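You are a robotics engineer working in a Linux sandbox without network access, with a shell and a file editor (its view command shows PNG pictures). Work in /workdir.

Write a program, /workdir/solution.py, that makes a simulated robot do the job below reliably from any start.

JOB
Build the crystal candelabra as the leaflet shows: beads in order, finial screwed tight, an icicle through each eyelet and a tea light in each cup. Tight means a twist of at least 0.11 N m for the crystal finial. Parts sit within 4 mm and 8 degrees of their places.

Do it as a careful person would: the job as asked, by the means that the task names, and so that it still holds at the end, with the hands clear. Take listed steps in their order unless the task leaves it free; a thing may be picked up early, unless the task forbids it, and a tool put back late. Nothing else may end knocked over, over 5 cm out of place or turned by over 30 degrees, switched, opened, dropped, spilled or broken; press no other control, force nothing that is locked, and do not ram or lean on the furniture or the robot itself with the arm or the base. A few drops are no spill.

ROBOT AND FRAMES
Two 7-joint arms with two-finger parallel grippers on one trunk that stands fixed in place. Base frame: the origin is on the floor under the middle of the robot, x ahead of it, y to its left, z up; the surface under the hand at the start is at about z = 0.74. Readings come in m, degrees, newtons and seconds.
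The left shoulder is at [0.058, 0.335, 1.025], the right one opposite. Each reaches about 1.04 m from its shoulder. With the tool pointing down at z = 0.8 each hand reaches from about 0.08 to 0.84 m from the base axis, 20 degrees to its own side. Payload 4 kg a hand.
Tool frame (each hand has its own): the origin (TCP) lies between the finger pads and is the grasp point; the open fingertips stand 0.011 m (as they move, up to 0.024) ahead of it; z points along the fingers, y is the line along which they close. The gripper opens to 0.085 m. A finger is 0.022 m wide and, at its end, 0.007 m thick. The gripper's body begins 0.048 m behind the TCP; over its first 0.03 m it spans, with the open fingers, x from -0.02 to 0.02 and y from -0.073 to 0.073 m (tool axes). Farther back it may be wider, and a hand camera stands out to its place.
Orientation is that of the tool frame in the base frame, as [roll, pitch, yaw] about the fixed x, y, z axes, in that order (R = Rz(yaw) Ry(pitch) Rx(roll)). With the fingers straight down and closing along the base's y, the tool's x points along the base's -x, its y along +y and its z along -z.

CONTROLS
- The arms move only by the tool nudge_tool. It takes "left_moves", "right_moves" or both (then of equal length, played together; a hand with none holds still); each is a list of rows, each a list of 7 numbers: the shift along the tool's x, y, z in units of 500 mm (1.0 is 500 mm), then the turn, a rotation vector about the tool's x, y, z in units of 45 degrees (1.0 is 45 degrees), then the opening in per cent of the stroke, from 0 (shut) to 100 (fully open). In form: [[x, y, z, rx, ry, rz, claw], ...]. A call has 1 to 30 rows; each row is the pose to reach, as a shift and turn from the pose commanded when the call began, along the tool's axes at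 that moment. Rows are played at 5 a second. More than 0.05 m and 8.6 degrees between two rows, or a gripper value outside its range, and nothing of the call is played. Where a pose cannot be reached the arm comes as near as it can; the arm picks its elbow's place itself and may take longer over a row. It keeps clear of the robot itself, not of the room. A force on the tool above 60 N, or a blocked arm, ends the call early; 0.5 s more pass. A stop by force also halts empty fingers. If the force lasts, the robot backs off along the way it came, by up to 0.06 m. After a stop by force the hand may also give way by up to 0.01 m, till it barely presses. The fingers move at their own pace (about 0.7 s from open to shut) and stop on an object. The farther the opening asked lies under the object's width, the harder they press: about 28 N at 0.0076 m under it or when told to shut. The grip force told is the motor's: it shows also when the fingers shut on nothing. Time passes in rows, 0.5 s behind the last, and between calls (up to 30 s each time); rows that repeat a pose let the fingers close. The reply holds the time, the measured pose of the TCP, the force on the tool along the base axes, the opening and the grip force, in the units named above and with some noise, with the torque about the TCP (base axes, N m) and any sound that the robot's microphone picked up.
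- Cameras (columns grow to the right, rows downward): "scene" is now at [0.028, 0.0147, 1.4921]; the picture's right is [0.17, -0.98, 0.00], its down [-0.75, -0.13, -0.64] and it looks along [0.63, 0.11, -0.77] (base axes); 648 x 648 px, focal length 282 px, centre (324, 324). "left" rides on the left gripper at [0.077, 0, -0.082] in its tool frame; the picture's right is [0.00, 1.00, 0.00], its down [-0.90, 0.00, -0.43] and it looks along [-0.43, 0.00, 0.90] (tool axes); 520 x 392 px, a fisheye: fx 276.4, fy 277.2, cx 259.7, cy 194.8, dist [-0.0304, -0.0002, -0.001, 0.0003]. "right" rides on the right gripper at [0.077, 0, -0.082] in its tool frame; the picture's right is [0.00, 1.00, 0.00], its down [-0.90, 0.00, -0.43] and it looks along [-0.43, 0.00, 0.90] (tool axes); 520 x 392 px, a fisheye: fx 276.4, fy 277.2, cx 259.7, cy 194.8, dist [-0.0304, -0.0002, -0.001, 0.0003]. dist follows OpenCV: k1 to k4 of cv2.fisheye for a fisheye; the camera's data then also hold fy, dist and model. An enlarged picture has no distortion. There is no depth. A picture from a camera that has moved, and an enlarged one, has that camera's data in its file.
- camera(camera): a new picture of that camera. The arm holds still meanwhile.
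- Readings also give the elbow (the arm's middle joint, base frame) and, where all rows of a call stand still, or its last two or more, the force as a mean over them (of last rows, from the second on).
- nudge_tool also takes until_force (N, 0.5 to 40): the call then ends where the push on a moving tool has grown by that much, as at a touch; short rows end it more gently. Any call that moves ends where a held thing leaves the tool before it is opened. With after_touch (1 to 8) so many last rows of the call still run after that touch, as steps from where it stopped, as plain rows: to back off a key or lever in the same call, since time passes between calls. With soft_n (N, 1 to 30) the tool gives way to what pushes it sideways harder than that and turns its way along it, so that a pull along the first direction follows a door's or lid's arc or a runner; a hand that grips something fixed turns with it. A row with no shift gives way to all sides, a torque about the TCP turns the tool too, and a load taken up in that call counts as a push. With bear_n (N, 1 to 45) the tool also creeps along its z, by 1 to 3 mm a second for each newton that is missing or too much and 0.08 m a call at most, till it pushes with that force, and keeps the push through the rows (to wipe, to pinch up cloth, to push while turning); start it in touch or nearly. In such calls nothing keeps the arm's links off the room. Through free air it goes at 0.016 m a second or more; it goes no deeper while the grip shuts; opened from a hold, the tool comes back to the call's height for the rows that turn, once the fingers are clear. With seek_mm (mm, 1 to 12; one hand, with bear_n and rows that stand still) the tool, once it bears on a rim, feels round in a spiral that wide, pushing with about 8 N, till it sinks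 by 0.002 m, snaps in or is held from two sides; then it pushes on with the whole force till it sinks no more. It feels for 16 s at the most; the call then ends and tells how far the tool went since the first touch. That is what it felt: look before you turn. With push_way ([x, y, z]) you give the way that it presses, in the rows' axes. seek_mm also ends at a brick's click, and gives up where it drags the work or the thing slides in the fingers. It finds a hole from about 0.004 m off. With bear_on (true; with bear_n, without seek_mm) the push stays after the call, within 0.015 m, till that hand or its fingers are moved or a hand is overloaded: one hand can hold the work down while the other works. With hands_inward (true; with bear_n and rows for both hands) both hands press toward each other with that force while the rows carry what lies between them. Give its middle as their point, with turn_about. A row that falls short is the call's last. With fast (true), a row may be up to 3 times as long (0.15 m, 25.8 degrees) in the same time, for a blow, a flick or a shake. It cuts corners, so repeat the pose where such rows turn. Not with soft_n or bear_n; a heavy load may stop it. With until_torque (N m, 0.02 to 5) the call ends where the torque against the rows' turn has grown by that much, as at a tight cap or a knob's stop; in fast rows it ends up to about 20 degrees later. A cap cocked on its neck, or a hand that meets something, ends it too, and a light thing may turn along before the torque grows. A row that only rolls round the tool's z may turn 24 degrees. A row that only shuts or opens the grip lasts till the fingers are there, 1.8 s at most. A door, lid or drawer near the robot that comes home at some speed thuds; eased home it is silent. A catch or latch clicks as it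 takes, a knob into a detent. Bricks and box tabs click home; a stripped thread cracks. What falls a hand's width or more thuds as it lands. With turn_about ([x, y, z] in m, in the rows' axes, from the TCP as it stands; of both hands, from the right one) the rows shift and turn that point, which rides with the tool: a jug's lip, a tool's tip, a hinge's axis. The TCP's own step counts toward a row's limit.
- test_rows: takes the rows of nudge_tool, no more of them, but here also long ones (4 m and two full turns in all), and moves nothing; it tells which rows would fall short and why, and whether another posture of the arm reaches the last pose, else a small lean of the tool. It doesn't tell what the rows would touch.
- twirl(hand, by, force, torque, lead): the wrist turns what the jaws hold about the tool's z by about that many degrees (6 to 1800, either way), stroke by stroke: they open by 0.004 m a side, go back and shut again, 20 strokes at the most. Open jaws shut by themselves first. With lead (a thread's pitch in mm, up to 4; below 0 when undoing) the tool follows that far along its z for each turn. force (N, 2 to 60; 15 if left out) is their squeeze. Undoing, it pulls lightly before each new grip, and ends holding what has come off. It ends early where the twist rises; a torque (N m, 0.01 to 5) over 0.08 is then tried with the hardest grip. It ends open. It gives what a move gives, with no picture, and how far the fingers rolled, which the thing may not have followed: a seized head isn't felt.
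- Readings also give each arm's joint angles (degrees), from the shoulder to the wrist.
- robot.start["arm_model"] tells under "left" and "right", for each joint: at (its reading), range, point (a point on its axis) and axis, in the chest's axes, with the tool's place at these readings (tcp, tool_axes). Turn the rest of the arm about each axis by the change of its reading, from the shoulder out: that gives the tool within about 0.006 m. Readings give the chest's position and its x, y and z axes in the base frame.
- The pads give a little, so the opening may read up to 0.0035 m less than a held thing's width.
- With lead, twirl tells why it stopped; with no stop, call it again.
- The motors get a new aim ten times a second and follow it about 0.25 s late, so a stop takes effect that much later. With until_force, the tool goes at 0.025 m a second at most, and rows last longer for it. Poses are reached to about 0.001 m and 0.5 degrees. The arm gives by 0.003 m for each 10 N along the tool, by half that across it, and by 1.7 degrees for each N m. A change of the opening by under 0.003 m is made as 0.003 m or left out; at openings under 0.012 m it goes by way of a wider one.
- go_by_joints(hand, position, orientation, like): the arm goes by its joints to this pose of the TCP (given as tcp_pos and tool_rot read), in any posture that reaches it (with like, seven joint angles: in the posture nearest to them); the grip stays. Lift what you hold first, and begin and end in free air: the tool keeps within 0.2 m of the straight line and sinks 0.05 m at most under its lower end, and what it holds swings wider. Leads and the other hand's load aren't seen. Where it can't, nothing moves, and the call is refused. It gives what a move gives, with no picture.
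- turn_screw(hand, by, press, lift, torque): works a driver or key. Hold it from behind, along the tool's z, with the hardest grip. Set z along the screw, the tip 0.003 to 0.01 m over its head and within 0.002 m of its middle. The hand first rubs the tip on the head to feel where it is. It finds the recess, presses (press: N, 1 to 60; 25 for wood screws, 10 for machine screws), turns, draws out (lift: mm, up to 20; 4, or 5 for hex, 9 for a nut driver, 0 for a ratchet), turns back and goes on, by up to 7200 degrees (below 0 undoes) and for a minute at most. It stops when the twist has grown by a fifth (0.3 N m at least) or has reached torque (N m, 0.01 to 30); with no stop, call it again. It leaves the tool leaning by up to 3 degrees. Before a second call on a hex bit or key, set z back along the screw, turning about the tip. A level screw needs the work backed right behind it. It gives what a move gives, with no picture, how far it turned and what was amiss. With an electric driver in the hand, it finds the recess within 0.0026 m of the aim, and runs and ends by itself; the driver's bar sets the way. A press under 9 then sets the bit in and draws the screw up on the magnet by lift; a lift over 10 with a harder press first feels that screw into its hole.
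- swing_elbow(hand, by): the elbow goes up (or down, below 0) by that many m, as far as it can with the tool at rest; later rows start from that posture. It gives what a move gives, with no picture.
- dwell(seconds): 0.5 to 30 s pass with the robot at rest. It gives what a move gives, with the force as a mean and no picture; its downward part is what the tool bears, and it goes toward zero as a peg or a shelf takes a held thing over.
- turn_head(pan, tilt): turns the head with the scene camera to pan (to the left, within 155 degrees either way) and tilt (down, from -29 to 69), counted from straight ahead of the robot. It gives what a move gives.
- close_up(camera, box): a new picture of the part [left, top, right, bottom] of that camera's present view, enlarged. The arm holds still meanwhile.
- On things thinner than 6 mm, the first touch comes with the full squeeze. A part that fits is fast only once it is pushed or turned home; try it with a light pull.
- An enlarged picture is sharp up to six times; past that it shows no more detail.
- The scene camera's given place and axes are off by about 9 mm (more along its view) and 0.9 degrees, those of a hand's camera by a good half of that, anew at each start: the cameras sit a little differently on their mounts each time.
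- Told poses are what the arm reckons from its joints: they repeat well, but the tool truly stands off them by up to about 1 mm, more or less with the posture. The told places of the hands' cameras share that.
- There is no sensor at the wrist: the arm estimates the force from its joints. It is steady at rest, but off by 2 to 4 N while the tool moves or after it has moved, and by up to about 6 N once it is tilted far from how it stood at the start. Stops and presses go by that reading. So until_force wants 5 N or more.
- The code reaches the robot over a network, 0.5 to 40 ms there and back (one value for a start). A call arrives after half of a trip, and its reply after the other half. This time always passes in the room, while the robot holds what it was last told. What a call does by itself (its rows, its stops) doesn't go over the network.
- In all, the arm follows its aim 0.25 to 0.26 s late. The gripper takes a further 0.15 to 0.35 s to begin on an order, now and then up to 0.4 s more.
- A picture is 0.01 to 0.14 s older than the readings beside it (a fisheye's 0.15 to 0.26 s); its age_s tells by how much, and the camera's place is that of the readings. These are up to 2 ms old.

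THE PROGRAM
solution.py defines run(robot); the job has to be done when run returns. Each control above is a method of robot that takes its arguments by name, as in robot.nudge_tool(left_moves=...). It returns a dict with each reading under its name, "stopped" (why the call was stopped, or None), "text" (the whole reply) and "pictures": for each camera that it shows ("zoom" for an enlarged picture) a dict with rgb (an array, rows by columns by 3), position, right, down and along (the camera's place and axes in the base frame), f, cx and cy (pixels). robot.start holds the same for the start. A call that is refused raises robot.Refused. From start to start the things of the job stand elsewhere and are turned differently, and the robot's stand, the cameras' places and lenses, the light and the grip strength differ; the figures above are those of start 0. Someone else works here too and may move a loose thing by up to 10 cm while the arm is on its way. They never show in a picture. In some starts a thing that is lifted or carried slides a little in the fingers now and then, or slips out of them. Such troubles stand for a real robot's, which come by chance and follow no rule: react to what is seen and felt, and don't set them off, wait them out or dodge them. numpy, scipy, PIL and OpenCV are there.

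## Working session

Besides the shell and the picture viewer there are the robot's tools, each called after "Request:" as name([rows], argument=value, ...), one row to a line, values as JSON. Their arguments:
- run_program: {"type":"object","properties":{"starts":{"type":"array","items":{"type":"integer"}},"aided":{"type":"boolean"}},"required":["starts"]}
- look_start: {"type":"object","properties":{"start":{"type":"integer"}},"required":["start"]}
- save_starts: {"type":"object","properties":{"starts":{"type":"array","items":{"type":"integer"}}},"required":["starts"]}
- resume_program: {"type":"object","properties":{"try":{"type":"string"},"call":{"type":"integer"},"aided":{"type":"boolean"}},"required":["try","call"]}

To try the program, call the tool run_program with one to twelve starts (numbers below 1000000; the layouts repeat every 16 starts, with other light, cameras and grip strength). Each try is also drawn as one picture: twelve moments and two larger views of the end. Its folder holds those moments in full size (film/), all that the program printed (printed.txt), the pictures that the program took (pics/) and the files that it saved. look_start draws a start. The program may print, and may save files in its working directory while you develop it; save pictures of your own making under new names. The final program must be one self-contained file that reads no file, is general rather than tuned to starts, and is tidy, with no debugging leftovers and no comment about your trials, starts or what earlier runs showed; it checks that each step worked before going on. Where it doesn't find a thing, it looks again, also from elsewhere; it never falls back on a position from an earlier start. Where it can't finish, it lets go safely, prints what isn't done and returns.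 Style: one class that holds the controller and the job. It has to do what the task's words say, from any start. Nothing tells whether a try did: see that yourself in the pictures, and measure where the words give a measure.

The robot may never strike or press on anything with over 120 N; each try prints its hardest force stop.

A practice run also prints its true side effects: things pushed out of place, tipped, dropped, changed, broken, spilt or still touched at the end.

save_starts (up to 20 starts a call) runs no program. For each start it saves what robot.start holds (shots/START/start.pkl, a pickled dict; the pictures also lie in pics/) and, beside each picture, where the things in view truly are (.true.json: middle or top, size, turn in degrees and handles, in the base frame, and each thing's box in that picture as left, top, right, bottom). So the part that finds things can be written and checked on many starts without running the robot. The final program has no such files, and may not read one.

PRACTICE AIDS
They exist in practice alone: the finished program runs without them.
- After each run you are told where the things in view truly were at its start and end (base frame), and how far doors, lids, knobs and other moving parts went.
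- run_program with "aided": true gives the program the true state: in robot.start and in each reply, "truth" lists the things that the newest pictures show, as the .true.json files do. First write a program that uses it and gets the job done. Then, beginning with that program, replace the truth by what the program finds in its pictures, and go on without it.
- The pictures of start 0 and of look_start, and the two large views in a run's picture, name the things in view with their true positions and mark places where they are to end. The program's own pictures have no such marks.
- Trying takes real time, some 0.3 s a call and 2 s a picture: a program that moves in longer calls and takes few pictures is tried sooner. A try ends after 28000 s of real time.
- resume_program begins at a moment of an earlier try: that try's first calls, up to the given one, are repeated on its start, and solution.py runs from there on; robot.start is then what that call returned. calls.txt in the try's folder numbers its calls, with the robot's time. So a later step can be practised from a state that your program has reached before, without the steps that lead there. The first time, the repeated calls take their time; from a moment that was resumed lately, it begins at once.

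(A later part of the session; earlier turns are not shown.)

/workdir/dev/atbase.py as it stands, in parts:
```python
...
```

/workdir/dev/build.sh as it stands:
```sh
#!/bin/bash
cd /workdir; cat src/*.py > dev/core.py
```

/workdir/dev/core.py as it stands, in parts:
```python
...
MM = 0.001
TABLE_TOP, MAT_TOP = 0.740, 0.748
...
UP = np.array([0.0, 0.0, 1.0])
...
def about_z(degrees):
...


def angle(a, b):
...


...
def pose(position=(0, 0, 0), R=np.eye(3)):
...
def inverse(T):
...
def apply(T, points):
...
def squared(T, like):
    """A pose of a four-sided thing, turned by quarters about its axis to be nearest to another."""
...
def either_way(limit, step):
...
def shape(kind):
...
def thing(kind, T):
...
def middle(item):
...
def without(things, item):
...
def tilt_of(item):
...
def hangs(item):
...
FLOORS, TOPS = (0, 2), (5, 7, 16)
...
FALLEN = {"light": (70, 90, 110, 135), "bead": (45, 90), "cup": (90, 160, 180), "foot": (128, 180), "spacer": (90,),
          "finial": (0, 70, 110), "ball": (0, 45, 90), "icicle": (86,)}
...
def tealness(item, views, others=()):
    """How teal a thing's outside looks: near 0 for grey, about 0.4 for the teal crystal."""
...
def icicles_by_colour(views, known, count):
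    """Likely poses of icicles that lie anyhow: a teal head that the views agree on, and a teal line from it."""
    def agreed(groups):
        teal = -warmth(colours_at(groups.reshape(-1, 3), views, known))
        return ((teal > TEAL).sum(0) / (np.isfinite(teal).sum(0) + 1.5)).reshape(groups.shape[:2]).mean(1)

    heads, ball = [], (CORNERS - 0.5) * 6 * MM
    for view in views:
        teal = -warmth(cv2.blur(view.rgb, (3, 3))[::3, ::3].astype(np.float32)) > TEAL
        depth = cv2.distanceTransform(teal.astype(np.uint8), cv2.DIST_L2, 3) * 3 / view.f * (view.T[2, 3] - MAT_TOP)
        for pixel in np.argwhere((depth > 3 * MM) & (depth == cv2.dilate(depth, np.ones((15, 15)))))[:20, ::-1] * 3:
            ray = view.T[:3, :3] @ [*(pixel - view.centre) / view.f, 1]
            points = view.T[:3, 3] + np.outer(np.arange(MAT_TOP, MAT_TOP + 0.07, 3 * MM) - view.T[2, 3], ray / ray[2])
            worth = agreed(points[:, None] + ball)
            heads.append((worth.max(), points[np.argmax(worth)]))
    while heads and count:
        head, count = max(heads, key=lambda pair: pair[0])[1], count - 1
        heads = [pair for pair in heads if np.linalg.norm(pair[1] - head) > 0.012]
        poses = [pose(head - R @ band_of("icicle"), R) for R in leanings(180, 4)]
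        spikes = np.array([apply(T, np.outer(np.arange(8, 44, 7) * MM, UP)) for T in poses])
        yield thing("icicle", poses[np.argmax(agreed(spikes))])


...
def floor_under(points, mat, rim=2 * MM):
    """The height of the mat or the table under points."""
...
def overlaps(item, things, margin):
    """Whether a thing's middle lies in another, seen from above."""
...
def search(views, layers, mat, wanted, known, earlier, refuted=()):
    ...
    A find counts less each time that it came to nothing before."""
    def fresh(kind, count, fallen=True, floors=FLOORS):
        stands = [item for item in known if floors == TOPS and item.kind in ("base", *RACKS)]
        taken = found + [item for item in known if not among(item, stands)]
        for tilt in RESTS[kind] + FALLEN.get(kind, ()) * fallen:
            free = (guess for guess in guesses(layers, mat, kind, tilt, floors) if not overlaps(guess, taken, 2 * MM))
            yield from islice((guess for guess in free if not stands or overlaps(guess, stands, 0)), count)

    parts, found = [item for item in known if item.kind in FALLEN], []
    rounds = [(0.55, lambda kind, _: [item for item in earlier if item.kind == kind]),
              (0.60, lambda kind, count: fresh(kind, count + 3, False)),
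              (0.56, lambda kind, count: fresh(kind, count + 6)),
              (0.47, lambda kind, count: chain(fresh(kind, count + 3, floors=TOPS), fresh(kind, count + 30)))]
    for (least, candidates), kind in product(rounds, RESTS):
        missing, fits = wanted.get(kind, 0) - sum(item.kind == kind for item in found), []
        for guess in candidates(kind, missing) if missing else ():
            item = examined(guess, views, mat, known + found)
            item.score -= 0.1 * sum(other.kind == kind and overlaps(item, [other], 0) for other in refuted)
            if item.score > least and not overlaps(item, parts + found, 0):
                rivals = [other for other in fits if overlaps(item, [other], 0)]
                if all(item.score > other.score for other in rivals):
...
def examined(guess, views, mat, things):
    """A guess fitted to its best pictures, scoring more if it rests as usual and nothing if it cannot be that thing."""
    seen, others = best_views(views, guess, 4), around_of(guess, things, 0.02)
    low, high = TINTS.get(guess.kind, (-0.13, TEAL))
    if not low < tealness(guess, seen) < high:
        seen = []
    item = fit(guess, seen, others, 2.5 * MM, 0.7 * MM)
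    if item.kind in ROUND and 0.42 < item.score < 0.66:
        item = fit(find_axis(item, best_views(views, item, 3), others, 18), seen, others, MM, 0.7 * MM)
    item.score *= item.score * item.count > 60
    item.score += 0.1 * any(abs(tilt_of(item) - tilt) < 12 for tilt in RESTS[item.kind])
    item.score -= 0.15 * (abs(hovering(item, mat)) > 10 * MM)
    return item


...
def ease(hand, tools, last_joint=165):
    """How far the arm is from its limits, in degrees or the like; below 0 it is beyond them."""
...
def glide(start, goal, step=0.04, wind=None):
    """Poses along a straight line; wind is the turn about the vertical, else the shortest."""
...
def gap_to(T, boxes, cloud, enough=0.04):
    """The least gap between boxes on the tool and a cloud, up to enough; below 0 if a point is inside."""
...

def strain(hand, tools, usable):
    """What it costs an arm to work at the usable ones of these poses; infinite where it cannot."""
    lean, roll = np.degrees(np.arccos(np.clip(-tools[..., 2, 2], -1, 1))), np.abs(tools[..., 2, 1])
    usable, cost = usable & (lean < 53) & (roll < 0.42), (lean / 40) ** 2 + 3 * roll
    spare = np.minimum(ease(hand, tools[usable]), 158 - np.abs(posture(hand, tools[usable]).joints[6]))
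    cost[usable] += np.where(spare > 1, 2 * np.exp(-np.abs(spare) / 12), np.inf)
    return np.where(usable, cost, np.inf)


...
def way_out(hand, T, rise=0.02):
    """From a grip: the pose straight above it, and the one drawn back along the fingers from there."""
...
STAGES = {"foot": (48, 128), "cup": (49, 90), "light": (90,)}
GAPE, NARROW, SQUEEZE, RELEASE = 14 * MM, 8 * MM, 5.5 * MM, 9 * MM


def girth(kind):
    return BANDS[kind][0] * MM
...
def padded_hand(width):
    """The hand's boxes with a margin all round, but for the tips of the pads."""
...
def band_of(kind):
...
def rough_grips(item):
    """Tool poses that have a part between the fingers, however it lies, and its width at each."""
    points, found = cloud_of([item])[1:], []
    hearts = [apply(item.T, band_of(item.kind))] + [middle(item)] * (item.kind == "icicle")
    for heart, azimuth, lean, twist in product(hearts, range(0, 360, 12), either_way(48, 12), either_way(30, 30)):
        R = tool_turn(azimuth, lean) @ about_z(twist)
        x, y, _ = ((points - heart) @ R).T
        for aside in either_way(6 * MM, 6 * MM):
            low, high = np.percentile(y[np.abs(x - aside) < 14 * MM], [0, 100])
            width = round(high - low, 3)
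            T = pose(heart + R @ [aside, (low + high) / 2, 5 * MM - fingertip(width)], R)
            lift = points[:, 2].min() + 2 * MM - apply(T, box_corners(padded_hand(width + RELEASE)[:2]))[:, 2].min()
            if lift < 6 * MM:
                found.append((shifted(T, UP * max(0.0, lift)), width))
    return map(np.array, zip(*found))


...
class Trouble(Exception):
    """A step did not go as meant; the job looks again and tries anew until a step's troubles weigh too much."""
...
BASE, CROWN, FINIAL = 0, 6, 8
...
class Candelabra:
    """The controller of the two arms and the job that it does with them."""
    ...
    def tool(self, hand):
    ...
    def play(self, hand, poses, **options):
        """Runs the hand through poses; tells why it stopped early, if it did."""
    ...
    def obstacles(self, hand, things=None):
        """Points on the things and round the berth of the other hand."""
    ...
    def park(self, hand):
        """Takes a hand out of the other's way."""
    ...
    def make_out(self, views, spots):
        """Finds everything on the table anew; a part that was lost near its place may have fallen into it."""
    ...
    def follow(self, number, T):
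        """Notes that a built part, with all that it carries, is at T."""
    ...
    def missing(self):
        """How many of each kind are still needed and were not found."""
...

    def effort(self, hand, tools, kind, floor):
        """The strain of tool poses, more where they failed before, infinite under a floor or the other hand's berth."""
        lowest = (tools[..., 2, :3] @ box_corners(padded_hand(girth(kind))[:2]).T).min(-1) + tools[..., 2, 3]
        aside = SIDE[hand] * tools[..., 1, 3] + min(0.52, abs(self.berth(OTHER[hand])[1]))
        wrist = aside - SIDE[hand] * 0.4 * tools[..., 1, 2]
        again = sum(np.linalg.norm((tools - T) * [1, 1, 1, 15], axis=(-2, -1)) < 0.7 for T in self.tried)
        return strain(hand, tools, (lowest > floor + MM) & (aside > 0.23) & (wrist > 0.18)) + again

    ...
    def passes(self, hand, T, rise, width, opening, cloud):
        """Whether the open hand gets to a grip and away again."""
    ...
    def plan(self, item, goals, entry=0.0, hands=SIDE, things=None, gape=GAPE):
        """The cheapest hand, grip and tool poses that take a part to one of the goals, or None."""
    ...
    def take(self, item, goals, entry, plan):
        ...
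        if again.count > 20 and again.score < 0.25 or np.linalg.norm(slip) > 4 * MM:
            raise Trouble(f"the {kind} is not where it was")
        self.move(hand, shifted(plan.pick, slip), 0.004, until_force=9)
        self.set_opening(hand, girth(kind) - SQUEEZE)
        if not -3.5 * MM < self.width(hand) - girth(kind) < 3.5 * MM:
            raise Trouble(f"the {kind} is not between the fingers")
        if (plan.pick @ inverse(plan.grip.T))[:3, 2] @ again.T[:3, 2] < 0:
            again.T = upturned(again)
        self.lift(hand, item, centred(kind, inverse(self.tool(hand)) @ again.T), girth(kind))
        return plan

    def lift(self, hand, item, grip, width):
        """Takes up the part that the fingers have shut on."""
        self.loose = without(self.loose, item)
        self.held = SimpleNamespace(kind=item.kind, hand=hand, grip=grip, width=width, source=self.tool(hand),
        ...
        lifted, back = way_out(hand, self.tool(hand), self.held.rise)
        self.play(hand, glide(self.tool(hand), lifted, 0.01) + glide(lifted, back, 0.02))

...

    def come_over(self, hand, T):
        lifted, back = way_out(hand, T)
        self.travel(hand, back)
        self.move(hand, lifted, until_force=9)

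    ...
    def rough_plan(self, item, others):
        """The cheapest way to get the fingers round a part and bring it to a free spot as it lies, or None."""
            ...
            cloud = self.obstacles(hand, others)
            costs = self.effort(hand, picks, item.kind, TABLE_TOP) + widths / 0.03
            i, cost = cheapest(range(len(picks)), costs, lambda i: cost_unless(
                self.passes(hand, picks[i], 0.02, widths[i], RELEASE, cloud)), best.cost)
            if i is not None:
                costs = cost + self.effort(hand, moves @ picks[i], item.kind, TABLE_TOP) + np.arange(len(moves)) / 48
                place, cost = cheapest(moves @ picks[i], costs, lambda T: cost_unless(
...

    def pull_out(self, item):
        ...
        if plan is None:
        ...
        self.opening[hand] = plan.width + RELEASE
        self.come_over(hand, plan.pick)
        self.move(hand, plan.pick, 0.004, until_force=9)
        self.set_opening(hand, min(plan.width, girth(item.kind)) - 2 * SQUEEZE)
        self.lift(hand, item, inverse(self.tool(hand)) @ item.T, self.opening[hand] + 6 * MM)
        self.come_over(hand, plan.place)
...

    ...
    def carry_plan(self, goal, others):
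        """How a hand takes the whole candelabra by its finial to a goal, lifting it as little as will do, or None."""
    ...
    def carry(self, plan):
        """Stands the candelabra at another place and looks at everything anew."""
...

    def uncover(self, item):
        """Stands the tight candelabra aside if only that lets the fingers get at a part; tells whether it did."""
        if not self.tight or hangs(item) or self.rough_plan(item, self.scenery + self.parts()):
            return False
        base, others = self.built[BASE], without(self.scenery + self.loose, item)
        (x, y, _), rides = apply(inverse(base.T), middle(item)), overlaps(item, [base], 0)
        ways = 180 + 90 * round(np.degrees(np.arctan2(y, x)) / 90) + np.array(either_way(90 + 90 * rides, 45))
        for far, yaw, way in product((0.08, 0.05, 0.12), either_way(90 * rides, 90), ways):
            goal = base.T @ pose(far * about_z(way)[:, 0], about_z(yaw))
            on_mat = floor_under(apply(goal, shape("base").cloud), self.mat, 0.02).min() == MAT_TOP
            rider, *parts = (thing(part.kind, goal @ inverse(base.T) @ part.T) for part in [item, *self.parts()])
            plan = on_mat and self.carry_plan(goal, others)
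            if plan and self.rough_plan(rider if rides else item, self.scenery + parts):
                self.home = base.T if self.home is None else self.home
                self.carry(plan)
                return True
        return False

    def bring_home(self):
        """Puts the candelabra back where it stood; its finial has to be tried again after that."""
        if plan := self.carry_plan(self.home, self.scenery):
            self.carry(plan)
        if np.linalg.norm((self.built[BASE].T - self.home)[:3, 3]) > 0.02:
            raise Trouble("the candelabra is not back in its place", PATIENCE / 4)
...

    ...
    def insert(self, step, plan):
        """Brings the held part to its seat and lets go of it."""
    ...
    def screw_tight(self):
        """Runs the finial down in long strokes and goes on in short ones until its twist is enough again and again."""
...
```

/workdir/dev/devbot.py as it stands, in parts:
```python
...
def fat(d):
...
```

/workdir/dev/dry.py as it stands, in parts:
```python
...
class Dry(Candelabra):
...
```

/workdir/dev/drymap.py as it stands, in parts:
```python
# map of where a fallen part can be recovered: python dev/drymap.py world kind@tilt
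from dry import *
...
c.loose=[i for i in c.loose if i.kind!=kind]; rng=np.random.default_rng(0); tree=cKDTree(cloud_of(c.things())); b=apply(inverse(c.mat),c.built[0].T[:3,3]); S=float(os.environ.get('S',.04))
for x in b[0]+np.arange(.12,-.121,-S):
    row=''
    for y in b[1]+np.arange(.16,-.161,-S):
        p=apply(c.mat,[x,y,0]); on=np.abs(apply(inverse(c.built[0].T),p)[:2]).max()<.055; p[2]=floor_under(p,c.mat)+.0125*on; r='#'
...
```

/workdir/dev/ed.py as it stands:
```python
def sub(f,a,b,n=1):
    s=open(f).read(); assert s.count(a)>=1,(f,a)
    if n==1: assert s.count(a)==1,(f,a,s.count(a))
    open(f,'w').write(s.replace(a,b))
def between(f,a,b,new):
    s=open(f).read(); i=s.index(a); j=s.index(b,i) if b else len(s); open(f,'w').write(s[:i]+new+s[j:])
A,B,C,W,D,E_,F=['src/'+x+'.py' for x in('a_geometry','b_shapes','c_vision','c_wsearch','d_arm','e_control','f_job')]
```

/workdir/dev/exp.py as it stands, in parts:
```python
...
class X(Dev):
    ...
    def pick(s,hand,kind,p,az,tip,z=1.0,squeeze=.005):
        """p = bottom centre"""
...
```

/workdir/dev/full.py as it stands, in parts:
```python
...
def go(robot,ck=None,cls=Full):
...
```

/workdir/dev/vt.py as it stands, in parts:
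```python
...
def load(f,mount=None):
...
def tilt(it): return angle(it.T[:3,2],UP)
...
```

View /tmp/teal.jpg

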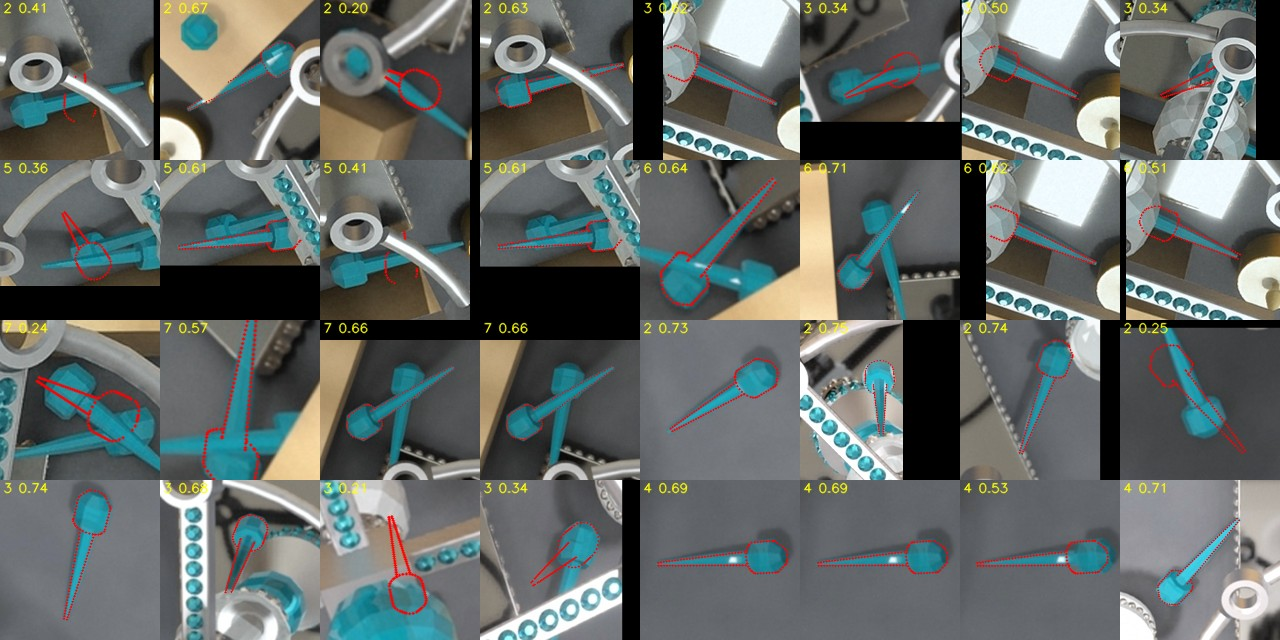

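```bash
cd /workdir; python - <<'E'
import sys; sys.path.insert(0,'dev')
from ed import *
sub(W,'poses[np.argmax(agreed(spikes))]','poses[np.argmax(agreed(spikes) * (spikes[:, 0, 2] > TABLE_TOP - 3 * MM))]')
sub(W,"if not low < tealness(guess, seen) < high:","if not low < tealness(guess, seen, others) < high:")
sub(W,'''    parts, found = [item for item in known if item.kind in FALLEN], []
''','''    def anyhow(kind, count):
        if kind == "icicle":
            yield from icicles_by_colour(views, known + found, count + 10)
        yield from chain(fresh(kind, count + 3, floors=TOPS), fresh(kind, count + 30))

    parts, found = [item for item in known if item.kind in FALLEN], []
''')
sub(W,'''              (0.47, lambda kind, count: chain(fresh(kind, count + 3, floors=TOPS), fresh(kind, count + 30)))]''','''              (0.47, anyhow)]''')
E
bash dev/build.sh; cat > dev/resurvey.py <<'E'
# make_out on saved scans: python dev/resurvey.py run:scan ...
from vt import *
for a in sys.argv[1:]:
    run,n=a.split(':'); S=pickle.load(open(f'/workdir/runs/{run}/scan{n}.pkl','rb')); V=[fat(d) for d in S.pop('views')]; spots=S.pop('spots')
    c=Candelabra(SimpleNamespace(start=pickle.load(open('/workdir/shots/107/start.pkl','rb')))); vars(c).update(S); t=time.time(); c.make_out(V,spots); K=os.environ.get('K')
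    print(a,f'{time.time()-t:.0f}s',' '.join(f'{i.kind}{np.round(middle(i),3).tolist()}@{tilt(i):.0f}' for i in c.loose if K and i.kind in K),len(c.loose),'missing',dict(c.missing()),flush=True)
E
(K=icicle timeout 570 python dev/resurvey.py 037_start74:{2,3,4,5,6,7} > /tmp/m1.txt 2>&1 & K=icicle timeout 570 python dev/resurvey.py 031_start71:{2,3,4} 029_start{71,74,78,80,83,84}:1 | sed 's/icicle\[[^]]*\]@0 //g' > /tmp/m2.txt 2>&1; wait); cat /tmp/m1.txt /tmp/m2.txt
```

```text
037_start74:2 20s icicle[0.491, 0.289, 0.788]@0 icicle[0.532, 0.299, 0.788]@0 icicle[0.573, 0.308, 0.788]@0 icicle[0.485, 0.252, 0.753]@83 12 missing {}
037_start74:3 28s icicle[0.491, 0.288, 0.788]@0 icicle[0.532, 0.299, 0.788]@0 icicle[0.573, 0.308, 0.788]@0 icicle[0.486, 0.253, 0.754]@81 12 missing {}
037_start74:4 30s icicle[0.491, 0.288, 0.788]@0 icicle[0.532, 0.299, 0.788]@0 icicle[0.573, 0.308, 0.788]@0 icicle[0.485, 0.252, 0.753]@82 12 missing {}
037_start74:5 20s icicle[0.485, 0.252, 0.753]@83 icicle[0.609, 0.266, 0.764]@111 icicle[0.598, 0.258, 0.76]@101 11 missing {'icicle': 1}
037_start74:6 30s icicle[0.61, 0.265, 0.764]@109 icicle[0.486, 0.253, 0.754]@79 icicle[0.599, 0.258, 0.761]@103 11 missing {}
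037_start74:7 33s icicle[0.485, 0.252, 0.753]@82 icicle[0.61, 0.266, 0.763]@108 icicle[0.598, 0.259, 0.761]@103 11 missing {}
031_start71:2 26s icicle[0.456, -0.018, 0.758]@96 icicle[0.53, -0.164, 0.753]@82 icicle[0.553, -0.02, 0.791]@159 12 missing {}
031_start71:3 30s icicle[0.53, -0.164, 0.753]@82 icicle[0.457, -0.018, 0.759]@98 icicle[0.554, -0.02, 0.793]@160 12 missing {}
031_start71:4 36s icicle[0.53, -0.164, 0.753]@83 icicle[0.456, -0.018, 0.758]@97 icicle[0.553, -0.021, 0.791]@159 12 missing {}
029_start71:1 47s 20 missing {}
029_start74:1 13s 20 missing {}
029_start78:1 40s 20 missing {}
029_start80:1 13s 20 missing {}
029_start83:1 45s 20 missing {}
029_start84:1 36s 20 missing {}
```

```bash
cd /workdir; ls runs/037_start74/drop*; cat >> dev/drop.py <<'E'
def until(robot,ck,kind,todo=(),look=False):
    class Stop(Drop):
        TODO=todo
        def build(s,step):
            if step.kind==kind:
                if s.home is not None: s.bring_home(); s.screw_tight()
                raise KeyboardInterrupt
            if look and not s.n: raise Trouble('look',0)
            super().build(step)
    try: go(robot,ck,Stop)
    except KeyboardInterrupt: pass
E
cat > solution.py <<'E'
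import sys
sys.path.insert(0,'/workdir/dev')
from drop import *
def run(robot): until(robot,'/workdir/runs/037_start74/dropped363.pkl','cup',look=True)
E
cat > dev/ev.sh <<'E'
#!/bin/bash
# events of a dev run, listing only one kind in the world lines: ev.sh run kind
grep "PRINT\|world\|DROP\|CARRY\|PULL\|^[^f]*take\|STOP\|stroke\|Trace\|Error" /workdir/runs/$1/log.txt | python -c "
import sys,re
for l in sys.stdin: print(re.sub(r'\b(?!$2|base)[a-z]+\[[^]]*\](@\d+)? ','',l).rstrip()[:200])"
E
```

```text
runs/037_start74/dropped363.pkl
```

Request:
resume_program(try="037_start74", call=878)

```text
start 74: the program ran to its end; ended at 2316 s after 1110 calls; force stops 0; side effects: none; picture: runs/038_start74/film.png
truly, at the start (base frame, m): candelabra base middle [0.545, 0.186, 0.84], turned -76.0 degrees; silver stem foot middle [0.696, 0.089, 0.761], turned -55.0 degrees; teal crystal bead middle [0.609, -0.125, 0.762], turned 108.0 degrees; rhinestone spacer middle [0.676, 0.212, 0.753], turned 176.0 degrees; clear crystal ball middle [0.705, -0.106, 0.767], turned 107.0 degrees; rhinestone spacer middle [0.463, 0.155, 0.753], turned 102.0 degrees; candelabra crown middle [0.505, 0.522, 0.757], turned -128.0 degrees; teal crystal bead middle [0.683, -0.22, 0.754], turned 131.0 degrees; crystal peg cup middle [0.465, -0.214, 0.765], turned -166.0 degrees; gold tea light middle [0.312, 0.338, 0.765], turned -6.0 degrees; teal icicle middle [0.491, 0.289, 0.787], turned -76.0 degrees; crystal peg cup middle [0.391, 0.156, 0.765], turned -96.0 degrees; gold tea light middle [0.435, 0.243, 0.767], turned -81.0 degrees; teal icicle middle [0.532, 0.299, 0.787], turned -76.0 degrees; crystal peg cup middle [0.431, -0.028, 0.765], turned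 43.0 degrees; gold tea light middle [0.279, 0.458, 0.764], turned -45.0 degrees
truly, at the end (base frame, m): candelabra base middle [0.65, 0.12, 0.84], turned -168.0 degrees; silver stem foot middle [0.649, 0.12, 0.774], turned -119.0 degrees; teal crystal bead middle [0.65, 0.12, 0.905], turned -28.0 degrees; clear crystal ball middle [0.651, 0.12, 0.844], turned 7.0 degrees; candelabra crown middle [0.65, 0.12, 0.882], turned 101.0 degrees; teal crystal bead middle [0.649, 0.12, 0.801], turned -156.0 degrees; crystal peg cup middle [0.465, -0.215, 0.765], turned -166.0 degrees; gold tea light middle [0.311, 0.338, 0.765], turned -6.0 degrees; teal icicle middle [0.694, 0.184, 0.865], turned -176.0 degrees; crystal peg cup middle [0.391, 0.156, 0.765], turned -96.0 degrees; gold tea light middle [0.463, 0.119, 0.767], turned -90.0 degrees; teal icicle middle [0.609, 0.103, 0.766], turned -169.0 degrees; crystal peg cup middle [0.431, -0.028, 0.765], turned 43.0 degrees; gold tea light middle [0.278, 0.457, 0.764], turned -45.0 degrees; teal icicle middle [0.682, 0.141, 0.766], turned -56.0 degrees; crystal peg cup middle [0.571, 0.012, 0.765], turned -27.0 degrees
built 10 calls 1110
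```

```bash
cd /workdir; bash dev/ev.sh $(ls runs | tail -1) icicle
```

```text
[0 1122s] PRINT Looking again: look
[102 1200s] world icicle[0.564, 0.145]@83 icicle[0.484, 0.252]@90 icicle[0.474, 0.253]@84 base[0.546, 0.185] missing {}
[102 1200s] CARRY left [0.546 0.185 0.959] [0.648 0.121 0.959] 90 54
[217 1334s] world icicle[0.485, 0.252]@82 icicle[0.681, 0.14]@82 icicle[0.609, 0.102]@82 base[0.649, 0.12] missing {}
[217 1334s] take light [0.435 0.243 0.767] tilt 0 aside left 0 1.2
[234 1387s] PULL? icicle [0.485 0.252 0.753]
[353 1494s] world icicle[0.682, 0.14]@83 icicle[0.608, 0.102]@82 icicle[0.521, 0.408]@82 base[0.649, 0.119] missing {}
[353 1494s] PULL? icicle [0.682 0.14  0.765]
[353 1494s] PRINT Looking again: the icicle cannot be reached
[451 1586s] world icicle[0.521, 0.408]@81 icicle[0.683, 0.14]@73 icicle[0.608, 0.102]@83 base[0.649, 0.119] missing {}
[451 1586s] take icicle [0.521 0.408 0.753] tilt 81 aside left -45 5.2
[470 1623s] take icicle [0.572 0.309 0.787] tilt 0 seat left 12 1.8
[494 1660s] PULL? icicle [0.683 0.14  0.758]
[494 1660s] PRINT Looking again: the icicle cannot be reached
[599 1754s] world icicle[0.609, 0.102]@83 icicle[0.675, 0.149]@91 base[0.649, 0.12] missing {}
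[599 1754s] PULL? icicle [0.609 0.102 0.765]
[600 1788s] PRINT Looking again: no clear way for the right hand
[703 1858s] world icicle[0.609, 0.102]@82 icicle[0.611, 0.088]@69 base[0.649, 0.119] missing {}
[703 1858s] PULL? icicle [0.609 0.102 0.767]
[705 1895s] PRINT Looking again: no clear way for the right hand
[801 1970s] world icicle[0.608, 0.102]@83 icicle[0.683, 0.14]@73 base[0.649, 0.119] missing {}
[801 1970s] PULL? icicle [0.608 0.102 0.766]
[802 2001s] PRINT Looking again: no clear way for the right hand
[905 2071s] world icicle[0.609, 0.102]@84 icicle[0.611, 0.088]@74 base[0.649, 0.12] missing {}
[905 2071s] PULL? icicle [0.609 0.102 0.765]
[906 2105s] PRINT Looking again: no clear way for the right hand
[1010 2176s] world icicle[0.609, 0.102]@82 icicle[0.611, 0.089]@58 base[0.65, 0.119] missing {}
[1010 2176s] PULL? icicle [0.609 0.102 0.767]
[1012 2213s] PRINT Looking again: no clear way for the right hand
[1109 2288s] world icicle[0.609, 0.102]@81 icicle[0.61, 0.094]@88 base[0.649, 0.119] missing {}
[1109 2288s] PULL? icicle [0.609 0.102 0.766]
[1110 2316s] PRINT Looking again: no clear way for the right hand
[1110 2316s] PRINT Not done: icicle, icicle, cup, cup, cup, cup, light, light, light, light, putting the candelabra back
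```

```bash
cd /workdir; ls runs | tail -3; ls runs/038_start74 | grep "ck\|scan" | tr '\n' ' '; python dev/atbase.py 038_start74 $(ls runs/038_start74 | grep scan | sed 's/scan//;s/.pkl//' | sort -n | sed -n 4p) .15
```

```text
036_start74
037_start74
038_start74
ck1010.pkl ck102.pkl ck1109.pkl ck451.pkl ck494.pkl ck599.pkl ck703.pkl ck801.pkl ck905.pkl scan10.pkl scan11.pkl scan12.pkl scan13.pkl scan14.pkl scan5.pkl scan6.pkl scan7.pkl scan8.pkl scan9.pkl 
```

View /tmp/atbase.jpg

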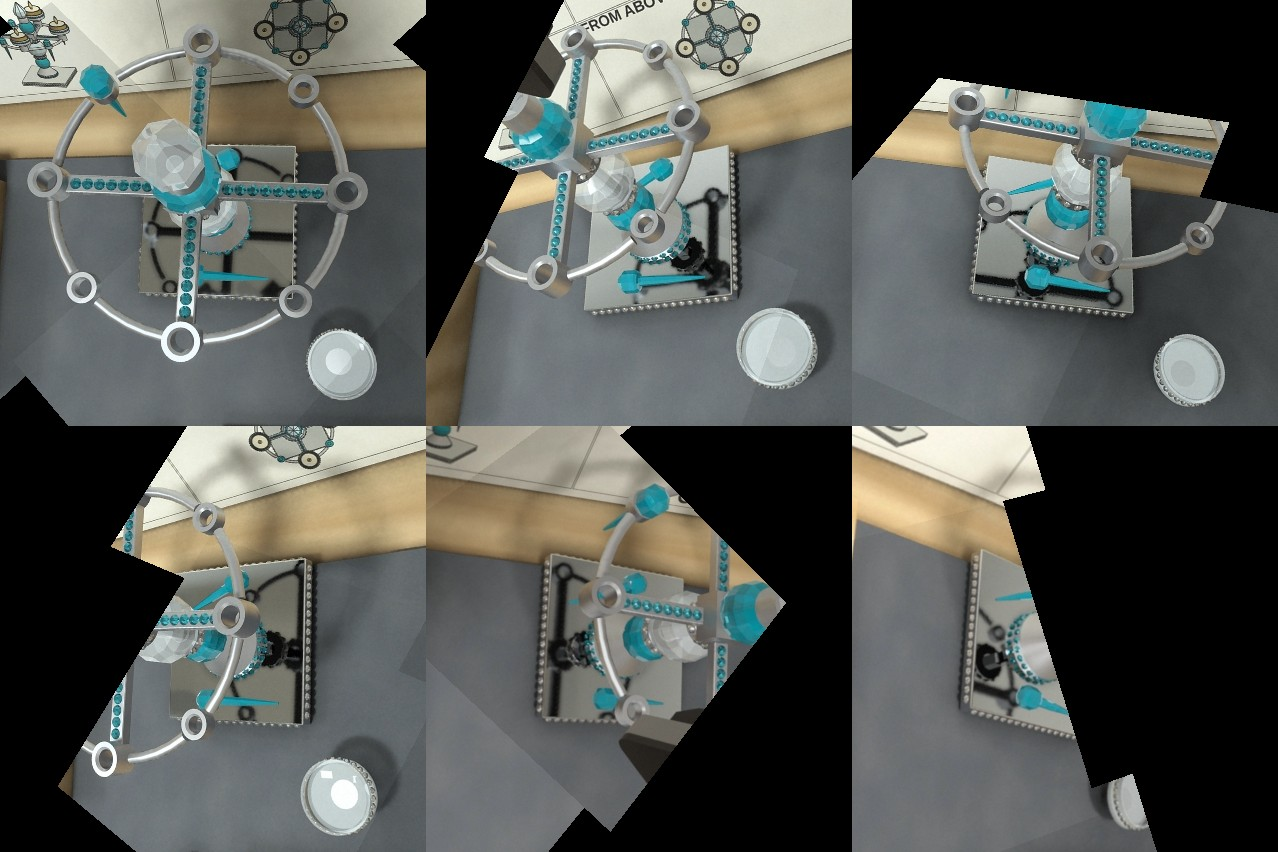

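```bash
cd /workdir; python - <<'E'
import sys; sys.path.insert(0,'dev')
from ed import *
sub(D,'def strain(hand, tools, usable):','def strain(hand, tools, usable, flattest):')
sub(D,'(lean < 53)','(lean < flattest)')
sub(F,'def effort(self, hand, tools, kind, floor):','def effort(self, hand, tools, kind, floor, flattest=53):')
sub(F,'(wrist > 0.18)) + again','(wrist > 0.18), flattest) + again')
sub(F,'self.effort(hand, picks, item.kind, TABLE_TOP)','self.effort(hand, picks, item.kind, TABLE_TOP, 61)')
sub(F,'self.effort(hand, moves @ picks[i], item.kind, TABLE_TOP)','self.effort(hand, moves @ picks[i], item.kind, TABLE_TOP, 61)')
sub(D,'either_way(48, 12), either_way(30, 30)','either_way(60, 12), either_way(30, 30)')
E
bash dev/build.sh; cat > /tmp/why4.py <<'E'
import sys; sys.path.insert(0,'/workdir/dev')
from dry import *
c=Dry(10); c.out=[]; c.park('left'); c.park('right'); vars(c).update(pickle.load(open('/workdir/runs/038_start74/ck451.pkl','rb')))
ic=[i for i in c.loose if i.kind=='icicle' and overlaps(i,[c.built[0]],0)]; m=c.home@inverse(c.built[0].T)
for i in ic: i.T=m@i.T
c.follow(0,c.home); item=ic[int(sys.argv[1])]; base=c.built[0]; print(apply(inverse(base.T),middle(item)),apply(inverse(base.T)@item.T,band_of('icicle')),tilt_of(item))
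for far,way,yaw in product((0,.08),(270,),range(0,360,45)):
    goal=base.T@pose(far*about_z(way)[:,0],about_z(yaw)); rider,*parts=(thing(p.kind,goal@inverse(base.T)@p.T) for p in [item,*c.parts()]); t=time.time()
    p=c.rough_plan(rider,c.scenery+parts)
    print(far,way,yaw,f'{time.time()-t:.0f}s',p and f'{p.hand} cost {p.cost:.1f} w {p.width} lean {angle(p.pick[:3,2],-UP):.0f} z {p.pick[:3,2].round(2)} ease {ease(p.hand,p.pick):.0f} room {gap_to(p.pick,padded_hand(p.width+RELEASE)[2:],c.obstacles(p.hand,c.scenery+parts))*1e3:.0f}',flush=True)
E
(timeout 400 python /tmp/why4.py 0 > /tmp/m1.txt 2>&1 & timeout 400 python /tmp/why4.py 1 > /tmp/m2.txt 2>&1; wait); cat /tmp/m1.txt /tmp/m2.txt
```

```text
[-0.0145  0.0369  0.0091] [0.0056 0.0438 0.0153] 73.68269472391408
0 270 0 5s None
0 270 45 5s None
0 270 90 5s None
0 270 135 5s None
0 270 180 5s None
0 270 225 4s None
0 270 270 4s None
0 270 315 4s None
0.08 270 0 5s None
0.08 270 45 5s None
0.08 270 90 5s None
0.08 270 135 3s None
0.08 270 180 3s None
0.08 270 225 4s None
0.08 270 270 5s None
0.08 270 315 5s None
[ 0.0084 -0.0439  0.0184] [-0.0135 -0.0436  0.021 ] 83.20762187557646
0 270 0 4s None
0 270 45 3s right cost 6.2 w 0.031 lean 48 z [-0.08  0.74 -0.67] ease 23 room 3
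0 270 90 3s None
0 270 135 3s None
0 270 180 3s None
0 270 225 3s None
0 270 270 3s None
0 270 315 4s right cost 8.0 w 0.036 lean 48 z [ 0.73  0.15 -0.67] ease 4 room 3
0.08 270 0 2s None
0.08 270 45 2s right cost 6.1 w 0.031 lean 48 z [-0.08  0.74 -0.67] ease 27 room 3
0.08 270 90 3s None
0.08 270 135 3s None
0.08 270 180 3s left cost 5.1 w 0.029 lean 48 z [-0.5  -0.55 -0.67] ease 19 room 3
0.08 270 225 3s left cost 4.9 w 0.023 lean 48 z [-0.08 -0.74 -0.67] ease 24 room 4
0.08 270 270 4s None
0.08 270 315 2s right cost 6.7 w 0.027 lean 48 z [ 0.74 -0.   -0.67] ease 9 room 3
```

```bash
cd /workdir; python - <<'E'
import sys; sys.path.insert(0,'dev')
from ed import *
sub(D,'def strain(hand, tools, usable, flattest):','def strain(hand, tools, usable):')
sub(D,'(lean < flattest)','(lean < 53)')
sub(F,'def effort(self, hand, tools, kind, floor, flattest=53):','def effort(self, hand, tools, kind, floor):')
sub(F,'(wrist > 0.18), flattest) + again','(wrist > 0.18)) + again')
sub(F,'TABLE_TOP, 61)','TABLE_TOP)',2)
sub(D,'''    for heart, azimuth, lean, twist in product(hearts, range(0, 360, 12), either_way(60, 12), either_way(30, 30)):
''','''    leans = [*either_way(48, 12), 52, -52]
    for heart, azimuth, lean, twist in product(hearts, range(0, 360, 12), leans, either_way(30, 30)):
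''')
sub(D,"GAPE, NARROW, SQUEEZE, RELEASE = 14 * MM, 8 * MM, 5.5 * MM, 9 * MM\n","""GAPE, NARROW, SQUEEZE, RELEASE = 14 * MM, 8 * MM, 5.5 * MM, 9 * MM
# How far a part is lifted before it is pulled out from under the crown.
LOW_RISE = 7 * MM
""")
sub(F,"self.passes(hand, picks[i], 0.02, widths[i], RELEASE, cloud)","self.passes(hand, picks[i], LOW_RISE, widths[i], RELEASE, cloud)")
sub(F,'''    def come_over(self, hand, T):
        lifted, back = way_out(hand, T)
''','''    def come_over(self, hand, T, rise=0.02):
        lifted, back = way_out(hand, T, rise)
''')
sub(F,"self.come_over(hand, plan.pick)","self.come_over(hand, plan.pick, LOW_RISE)")
sub(F,"self.opening[hand] + 6 * MM)","self.opening[hand] + 6 * MM, LOW_RISE)")
sub(F,"inverse(self.tool(hand)) @ again.T), girth(kind))","inverse(self.tool(hand)) @ again.T), girth(kind), rise)")
between(F,"    def lift(self","        self.play(hand, glide(self.tool(hand), lifted, 0.01) + glide(lifted, back, 0.02))",'''    def lift(self, hand, item, grip, width, rise):
        """Takes up the part that the fingers have shut on."""
        self.loose, source = without(self.loose, item), self.tool(hand)
        self.held = SimpleNamespace(kind=item.kind, hand=hand, grip=grip, width=width, source=source, rise=rise)
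        lifted, back = way_out(hand, source, rise)
''')
sub(F,"self.play(hand, glide(self.tool(hand), lifted, 0.01) + glide(lifted, back, 0.02))","self.play(hand, glide(source, lifted, 0.01) + glide(lifted, back, 0.02))")
E
bash dev/build.sh; sed -i "s/^c.follow(0,c.home); /c.follow(0,c.home); ic[0].T=m@next(i for i in pickle.load(open('\/workdir\/runs\/038_start74\/scan7.pkl','rb'))['loose'] if i.kind=='icicle' and middle(i)[0]>.66).T; /" /tmp/why4.py; (timeout 400 python /tmp/why4.py 0 > /tmp/m1.txt 2>&1 & timeout 400 python /tmp/why4.py 1 > /tmp/m2.txt 2>&1; wait); cat /tmp/m1.txt /tmp/m2.txt | grep -v None
```

```text
[-0.0144  0.0352  0.0168] [0.0059 0.0435 0.0199] 82.13687569356381
0 270 225 2s right cost 5.7 w 0.017 lean 48 z [-0.08  0.74 -0.67] ease 23 room 3
0.08 270 0 3s left cost 4.6 w 0.016 lean 48 z [-0.5  -0.55 -0.67] ease 20 room 3
0.08 270 45 3s left cost 4.7 w 0.015 lean 48 z [-0.08 -0.74 -0.67] ease 24 room 1
0.08 270 135 2s right cost 6.2 w 0.016 lean 48 z [ 0.74 -0.   -0.67] ease 10 room 3
0.08 270 225 3s right cost 5.6 w 0.017 lean 48 z [-0.08  0.74 -0.67] ease 27 room 3
[ 0.0084 -0.0439  0.0184] [-0.0135 -0.0436  0.021 ] 83.20762187557646
0 270 45 3s right cost 6.2 w 0.031 lean 48 z [-0.08  0.74 -0.67] ease 23 room 3
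0 270 90 2s right cost 6.8 w 0.015 lean 52 z [-0.24  0.75 -0.62] ease 26 room 1
0 270 315 3s right cost 6.0 w 0.026 lean 48 z [-0.37  0.64 -0.67] ease 37 room 1
0.08 270 45 2s right cost 6.1 w 0.031 lean 48 z [-0.08  0.74 -0.67] ease 27 room 3
0.08 270 90 2s left cost 4.7 w 0.027 lean 48 z [-0.23 -0.71 -0.67] ease 37 room 2
0.08 270 135 3s left cost 5.5 w 0.032 lean 48 z [ 0.23 -0.71 -0.67] ease 18 room 1
0.08 270 225 3s left cost 4.6 w 0.016 lean 48 z [-0.23 -0.71 -0.67] ease 27 room 4
0.08 270 315 2s right cost 6.1 w 0.026 lean 48 z [-0.37  0.64 -0.67] ease 34 room 1
```

```bash
cd /workdir; python - <<'E'
import sys; sys.path.insert(0,'dev')
from ed import *
between(F,'''    def uncover(self, item):''','''    def bring_home(''','''    def uncover(self, item):
        """Stands the tight candelabra aside if only that lets the fingers get at a part; tells whether it did."""
        def within_reach(goal):
            rider, *parts = (thing(part.kind, goal @ inverse(base.T) @ part.T) for part in [item, *self.parts()])
            plan = self.rough_plan(rider if rides else item, self.scenery + parts)
            return plan is not None and ease(plan.hand, plan.pick) > 15

        base, others = self.built[BASE], without(self.scenery + self.loose, item)
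        (x, y, _), rides = apply(inverse(base.T), middle(item)), overlaps(item, [base], 0)
        if not self.tight or hangs(item) or not overlaps(item, [base], 0.1) or within_reach(base.T):
            return False
        away = 180 + 90 * round(np.degrees(np.arctan2(y, x)) / 90)
        ways, yaws = (range(0, 360, 90), either_way(180, 45)) if rides else (either_way(90, 45), [0])
        for far, yaw, way in product((0.08, 0.05, 0.12), yaws, ways):
            goal = base.T @ pose(far * about_z(away + way)[:, 0], about_z(yaw))
            on_mat = floor_under(apply(goal, shape("base").cloud), self.mat, 5 * MM).min() == MAT_TOP
            if (plan := on_mat and self.carry_plan(goal, others)) and within_reach(goal):
                self.home = base.T if self.home is None else self.home
                self.carry(plan)
                return True
        return False

''')
sub(F,"self.carry_plan(self.home, self.scenery)","self.carry_plan(squared(self.home, self.built[BASE].T), self.scenery + self.loose)")
sub('dev/drymap.py',"np.arange(.12,-.121,-S)","np.arange(.08,-.081,-S)"); sub('dev/drymap.py',"np.arange(.16,-.161,-S)","np.arange(.08,-.081,-S)")
E
bash dev/build.sh; (V=1 TH=2 timeout 570 python dev/drymap.py 10 icicle@86 > /tmp/m1.txt 2>&1 &  V=1 TH=3 timeout 570 python dev/drymap.py 13 light@135 > /tmp/m2.txt 2>&1; wait); grep -hv "^carry" /tmp/m1.txt /tmp/m2.txt | cut -c1-200
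```

```text
2,2 no icicle could be picked up ['CARRY', 'PULL', '>icicle@86:l45(41,45)d9 7.0', '>icicle:l0 0.9', '>icicle:l0 0.9', '>icicle:l0 0.9']
 0.08 T    4C   4C   2P   2    
1,2 the icicle cannot be reached []
1,1 no icicle could be picked up ['CARRY', 'PULL', '>icicle@86:l45(41,45)d9 7.1', '>icicle:l0 0.9', '>icicle:l0 0.9', '>icicle:l0 0.9']
1,0 the icicle cannot be reached []
 0.04 X    T'   X'   5PC' 3P   
0,2 the icicle cannot be reached ['>light:l-24(24,24) 3.2']
0,1 the icicle cannot be reached ['>light:l-24(24,24) 3.2']
0,-1 no icicle could be picked up ['CARRY', '>cup:r12(12,12) 1.7', 'PULL', 'CARRY', 'PULL', '>icicle@86:l45(41,45)d9 7.8']
-0.00 X    X'   #'   T'   4P   
 0.10 #    3C   3C   3P   3P   
 0.06 #    4PC' 5PC' 3P'  3P   
 0.02 #    4PC' #'   3P'  3P   
-1,0 the light cannot be reached []
-0.02 #    3P'  X'   3P'  4P   
-0.06 3P   3P   3P   3P   #    
```

Request:
resume_program(try="037_start74", call=878)

```text
start 74: the program ran to its end; ended at 1585 s after 437 calls; force stops 0; side effects: none; picture: runs/039_start74/film.png
truly, at the start (base frame, m): candelabra base middle [0.545, 0.186, 0.84], turned -76.0 degrees; silver stem foot middle [0.696, 0.089, 0.761], turned -55.0 degrees; teal crystal bead middle [0.609, -0.125, 0.762], turned 108.0 degrees; rhinestone spacer middle [0.676, 0.212, 0.753], turned 176.0 degrees; clear crystal ball middle [0.705, -0.106, 0.767], turned 107.0 degrees; rhinestone spacer middle [0.463, 0.155, 0.753], turned 102.0 degrees; candelabra crown middle [0.505, 0.522, 0.757], turned -128.0 degrees; teal crystal bead middle [0.683, -0.22, 0.754], turned 131.0 degrees; crystal peg cup middle [0.465, -0.214, 0.765], turned -166.0 degrees; gold tea light middle [0.312, 0.338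, 0.765], turned -6.0 degrees; teal icicle middle [0.491, 0.289, 0.787], turned -76.0 degrees; crystal peg cup middle [0.391, 0.156, 0.765], turned -96.0 degrees; gold tea light middle [0.435, 0.243, 0.767], turned -81.0 degrees; teal icicle middle [0.532, 0.299, 0.787], turned -76.0 degrees; crystal peg cup middle [0.431, -0.028, 0.765], turned 43.0 degrees; gold tea light middle [0.279, 0.458, 0.764], turned -45.0 degrees
truly, at the end (base frame, m): candelabra base middle [0.546, 0.186, 0.84], turned -77.0 degrees; silver stem foot middle [0.546, 0.185, 0.774], turned -27.0 degrees; teal crystal bead middle [0.546, 0.186, 0.905], turned 64.0 degrees; rhinestone spacer middle [0.546, 0.186, 0.82], turned 167.0 degrees; clear crystal ball middle [0.546, 0.186, 0.844], turned 98.0 degrees; rhinestone spacer middle [0.546, 0.186, 0.868], turned 125.0 degrees; candelabra crown middle [0.546, 0.186, 0.882], turned -168.0 degrees; teal crystal bead middle [0.546, 0.185, 0.801], turned -64.0 degrees; crystal peg cup middle [0.465, -0.214, 0.765], turned -166.0 degrees; gold tea light middle [0.311, 0.338, 0.765], turned -6.0 degrees; teal icicle middle [0.481, 0.227, 0.865], turned -84.0 degrees; crystal peg cup middle [0.391, 0.156, 0.765], turned -96.0 degrees; gold tea light middle [0.531, 0.413, 0.767], turned 41.0 degrees; teal icicle middle [0.564, 0.145, 0.766], turned -77.0 degrees; crystal peg cup middle [0.431, -0.028, 0.765], turned 43.0 degrees; gold tea light middle [0.278, 0.457, 0.764], turned -45.0 degrees
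built 9 calls 437
```

```bash
cd /workdir; bash dev/ev.sh $(ls runs | tail -1) icicle
```

```text
[0 1122s] PRINT Looking again: look
[102 1199s] world icicle[0.485, 0.253]@83 icicle[0.564, 0.145]@83 icicle[0.558, 0.145]@64 base[0.546, 0.185] missing {}
[102 1199s] take light [0.435 0.243 0.767] tilt 0 aside left -24 2.6
[120 1250s] PULL? icicle [0.485 0.253 0.753]
[120 1250s] PRINT Looking again: the icicle cannot be reached
[229 1336s] world icicle[0.564, 0.145]@82 icicle[0.485, 0.253]@82 icicle[0.574, 0.147]@77 base[0.546, 0.185] missing {}
[229 1336s] PULL? icicle [0.564 0.145 0.765]
[229 1336s] PRINT Looking again: the icicle cannot be reached
[336 1442s] world icicle[0.485, 0.252]@81 icicle[0.558, 0.211]@154 icicle[0.564, 0.145]@81 base[0.546, 0.185] missing {}
[336 1442s] PULL? icicle [0.485 0.252 0.754]
[336 1442s] PRINT Looking again: the icicle cannot be reached
[436 1551s] world icicle[0.564, 0.145]@83 icicle[0.573, 0.147]@54 icicle[0.558, 0.212]@160 base[0.546, 0.184] missing {}
[436 1551s] PULL? icicle [0.564 0.145 0.765]
[436 1551s] PRINT Looking again: the icicle cannot be reached
[437 1585s] PRINT Not done: icicle, icicle, icicle, cup, cup, cup, cup, light, light, light, light
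```

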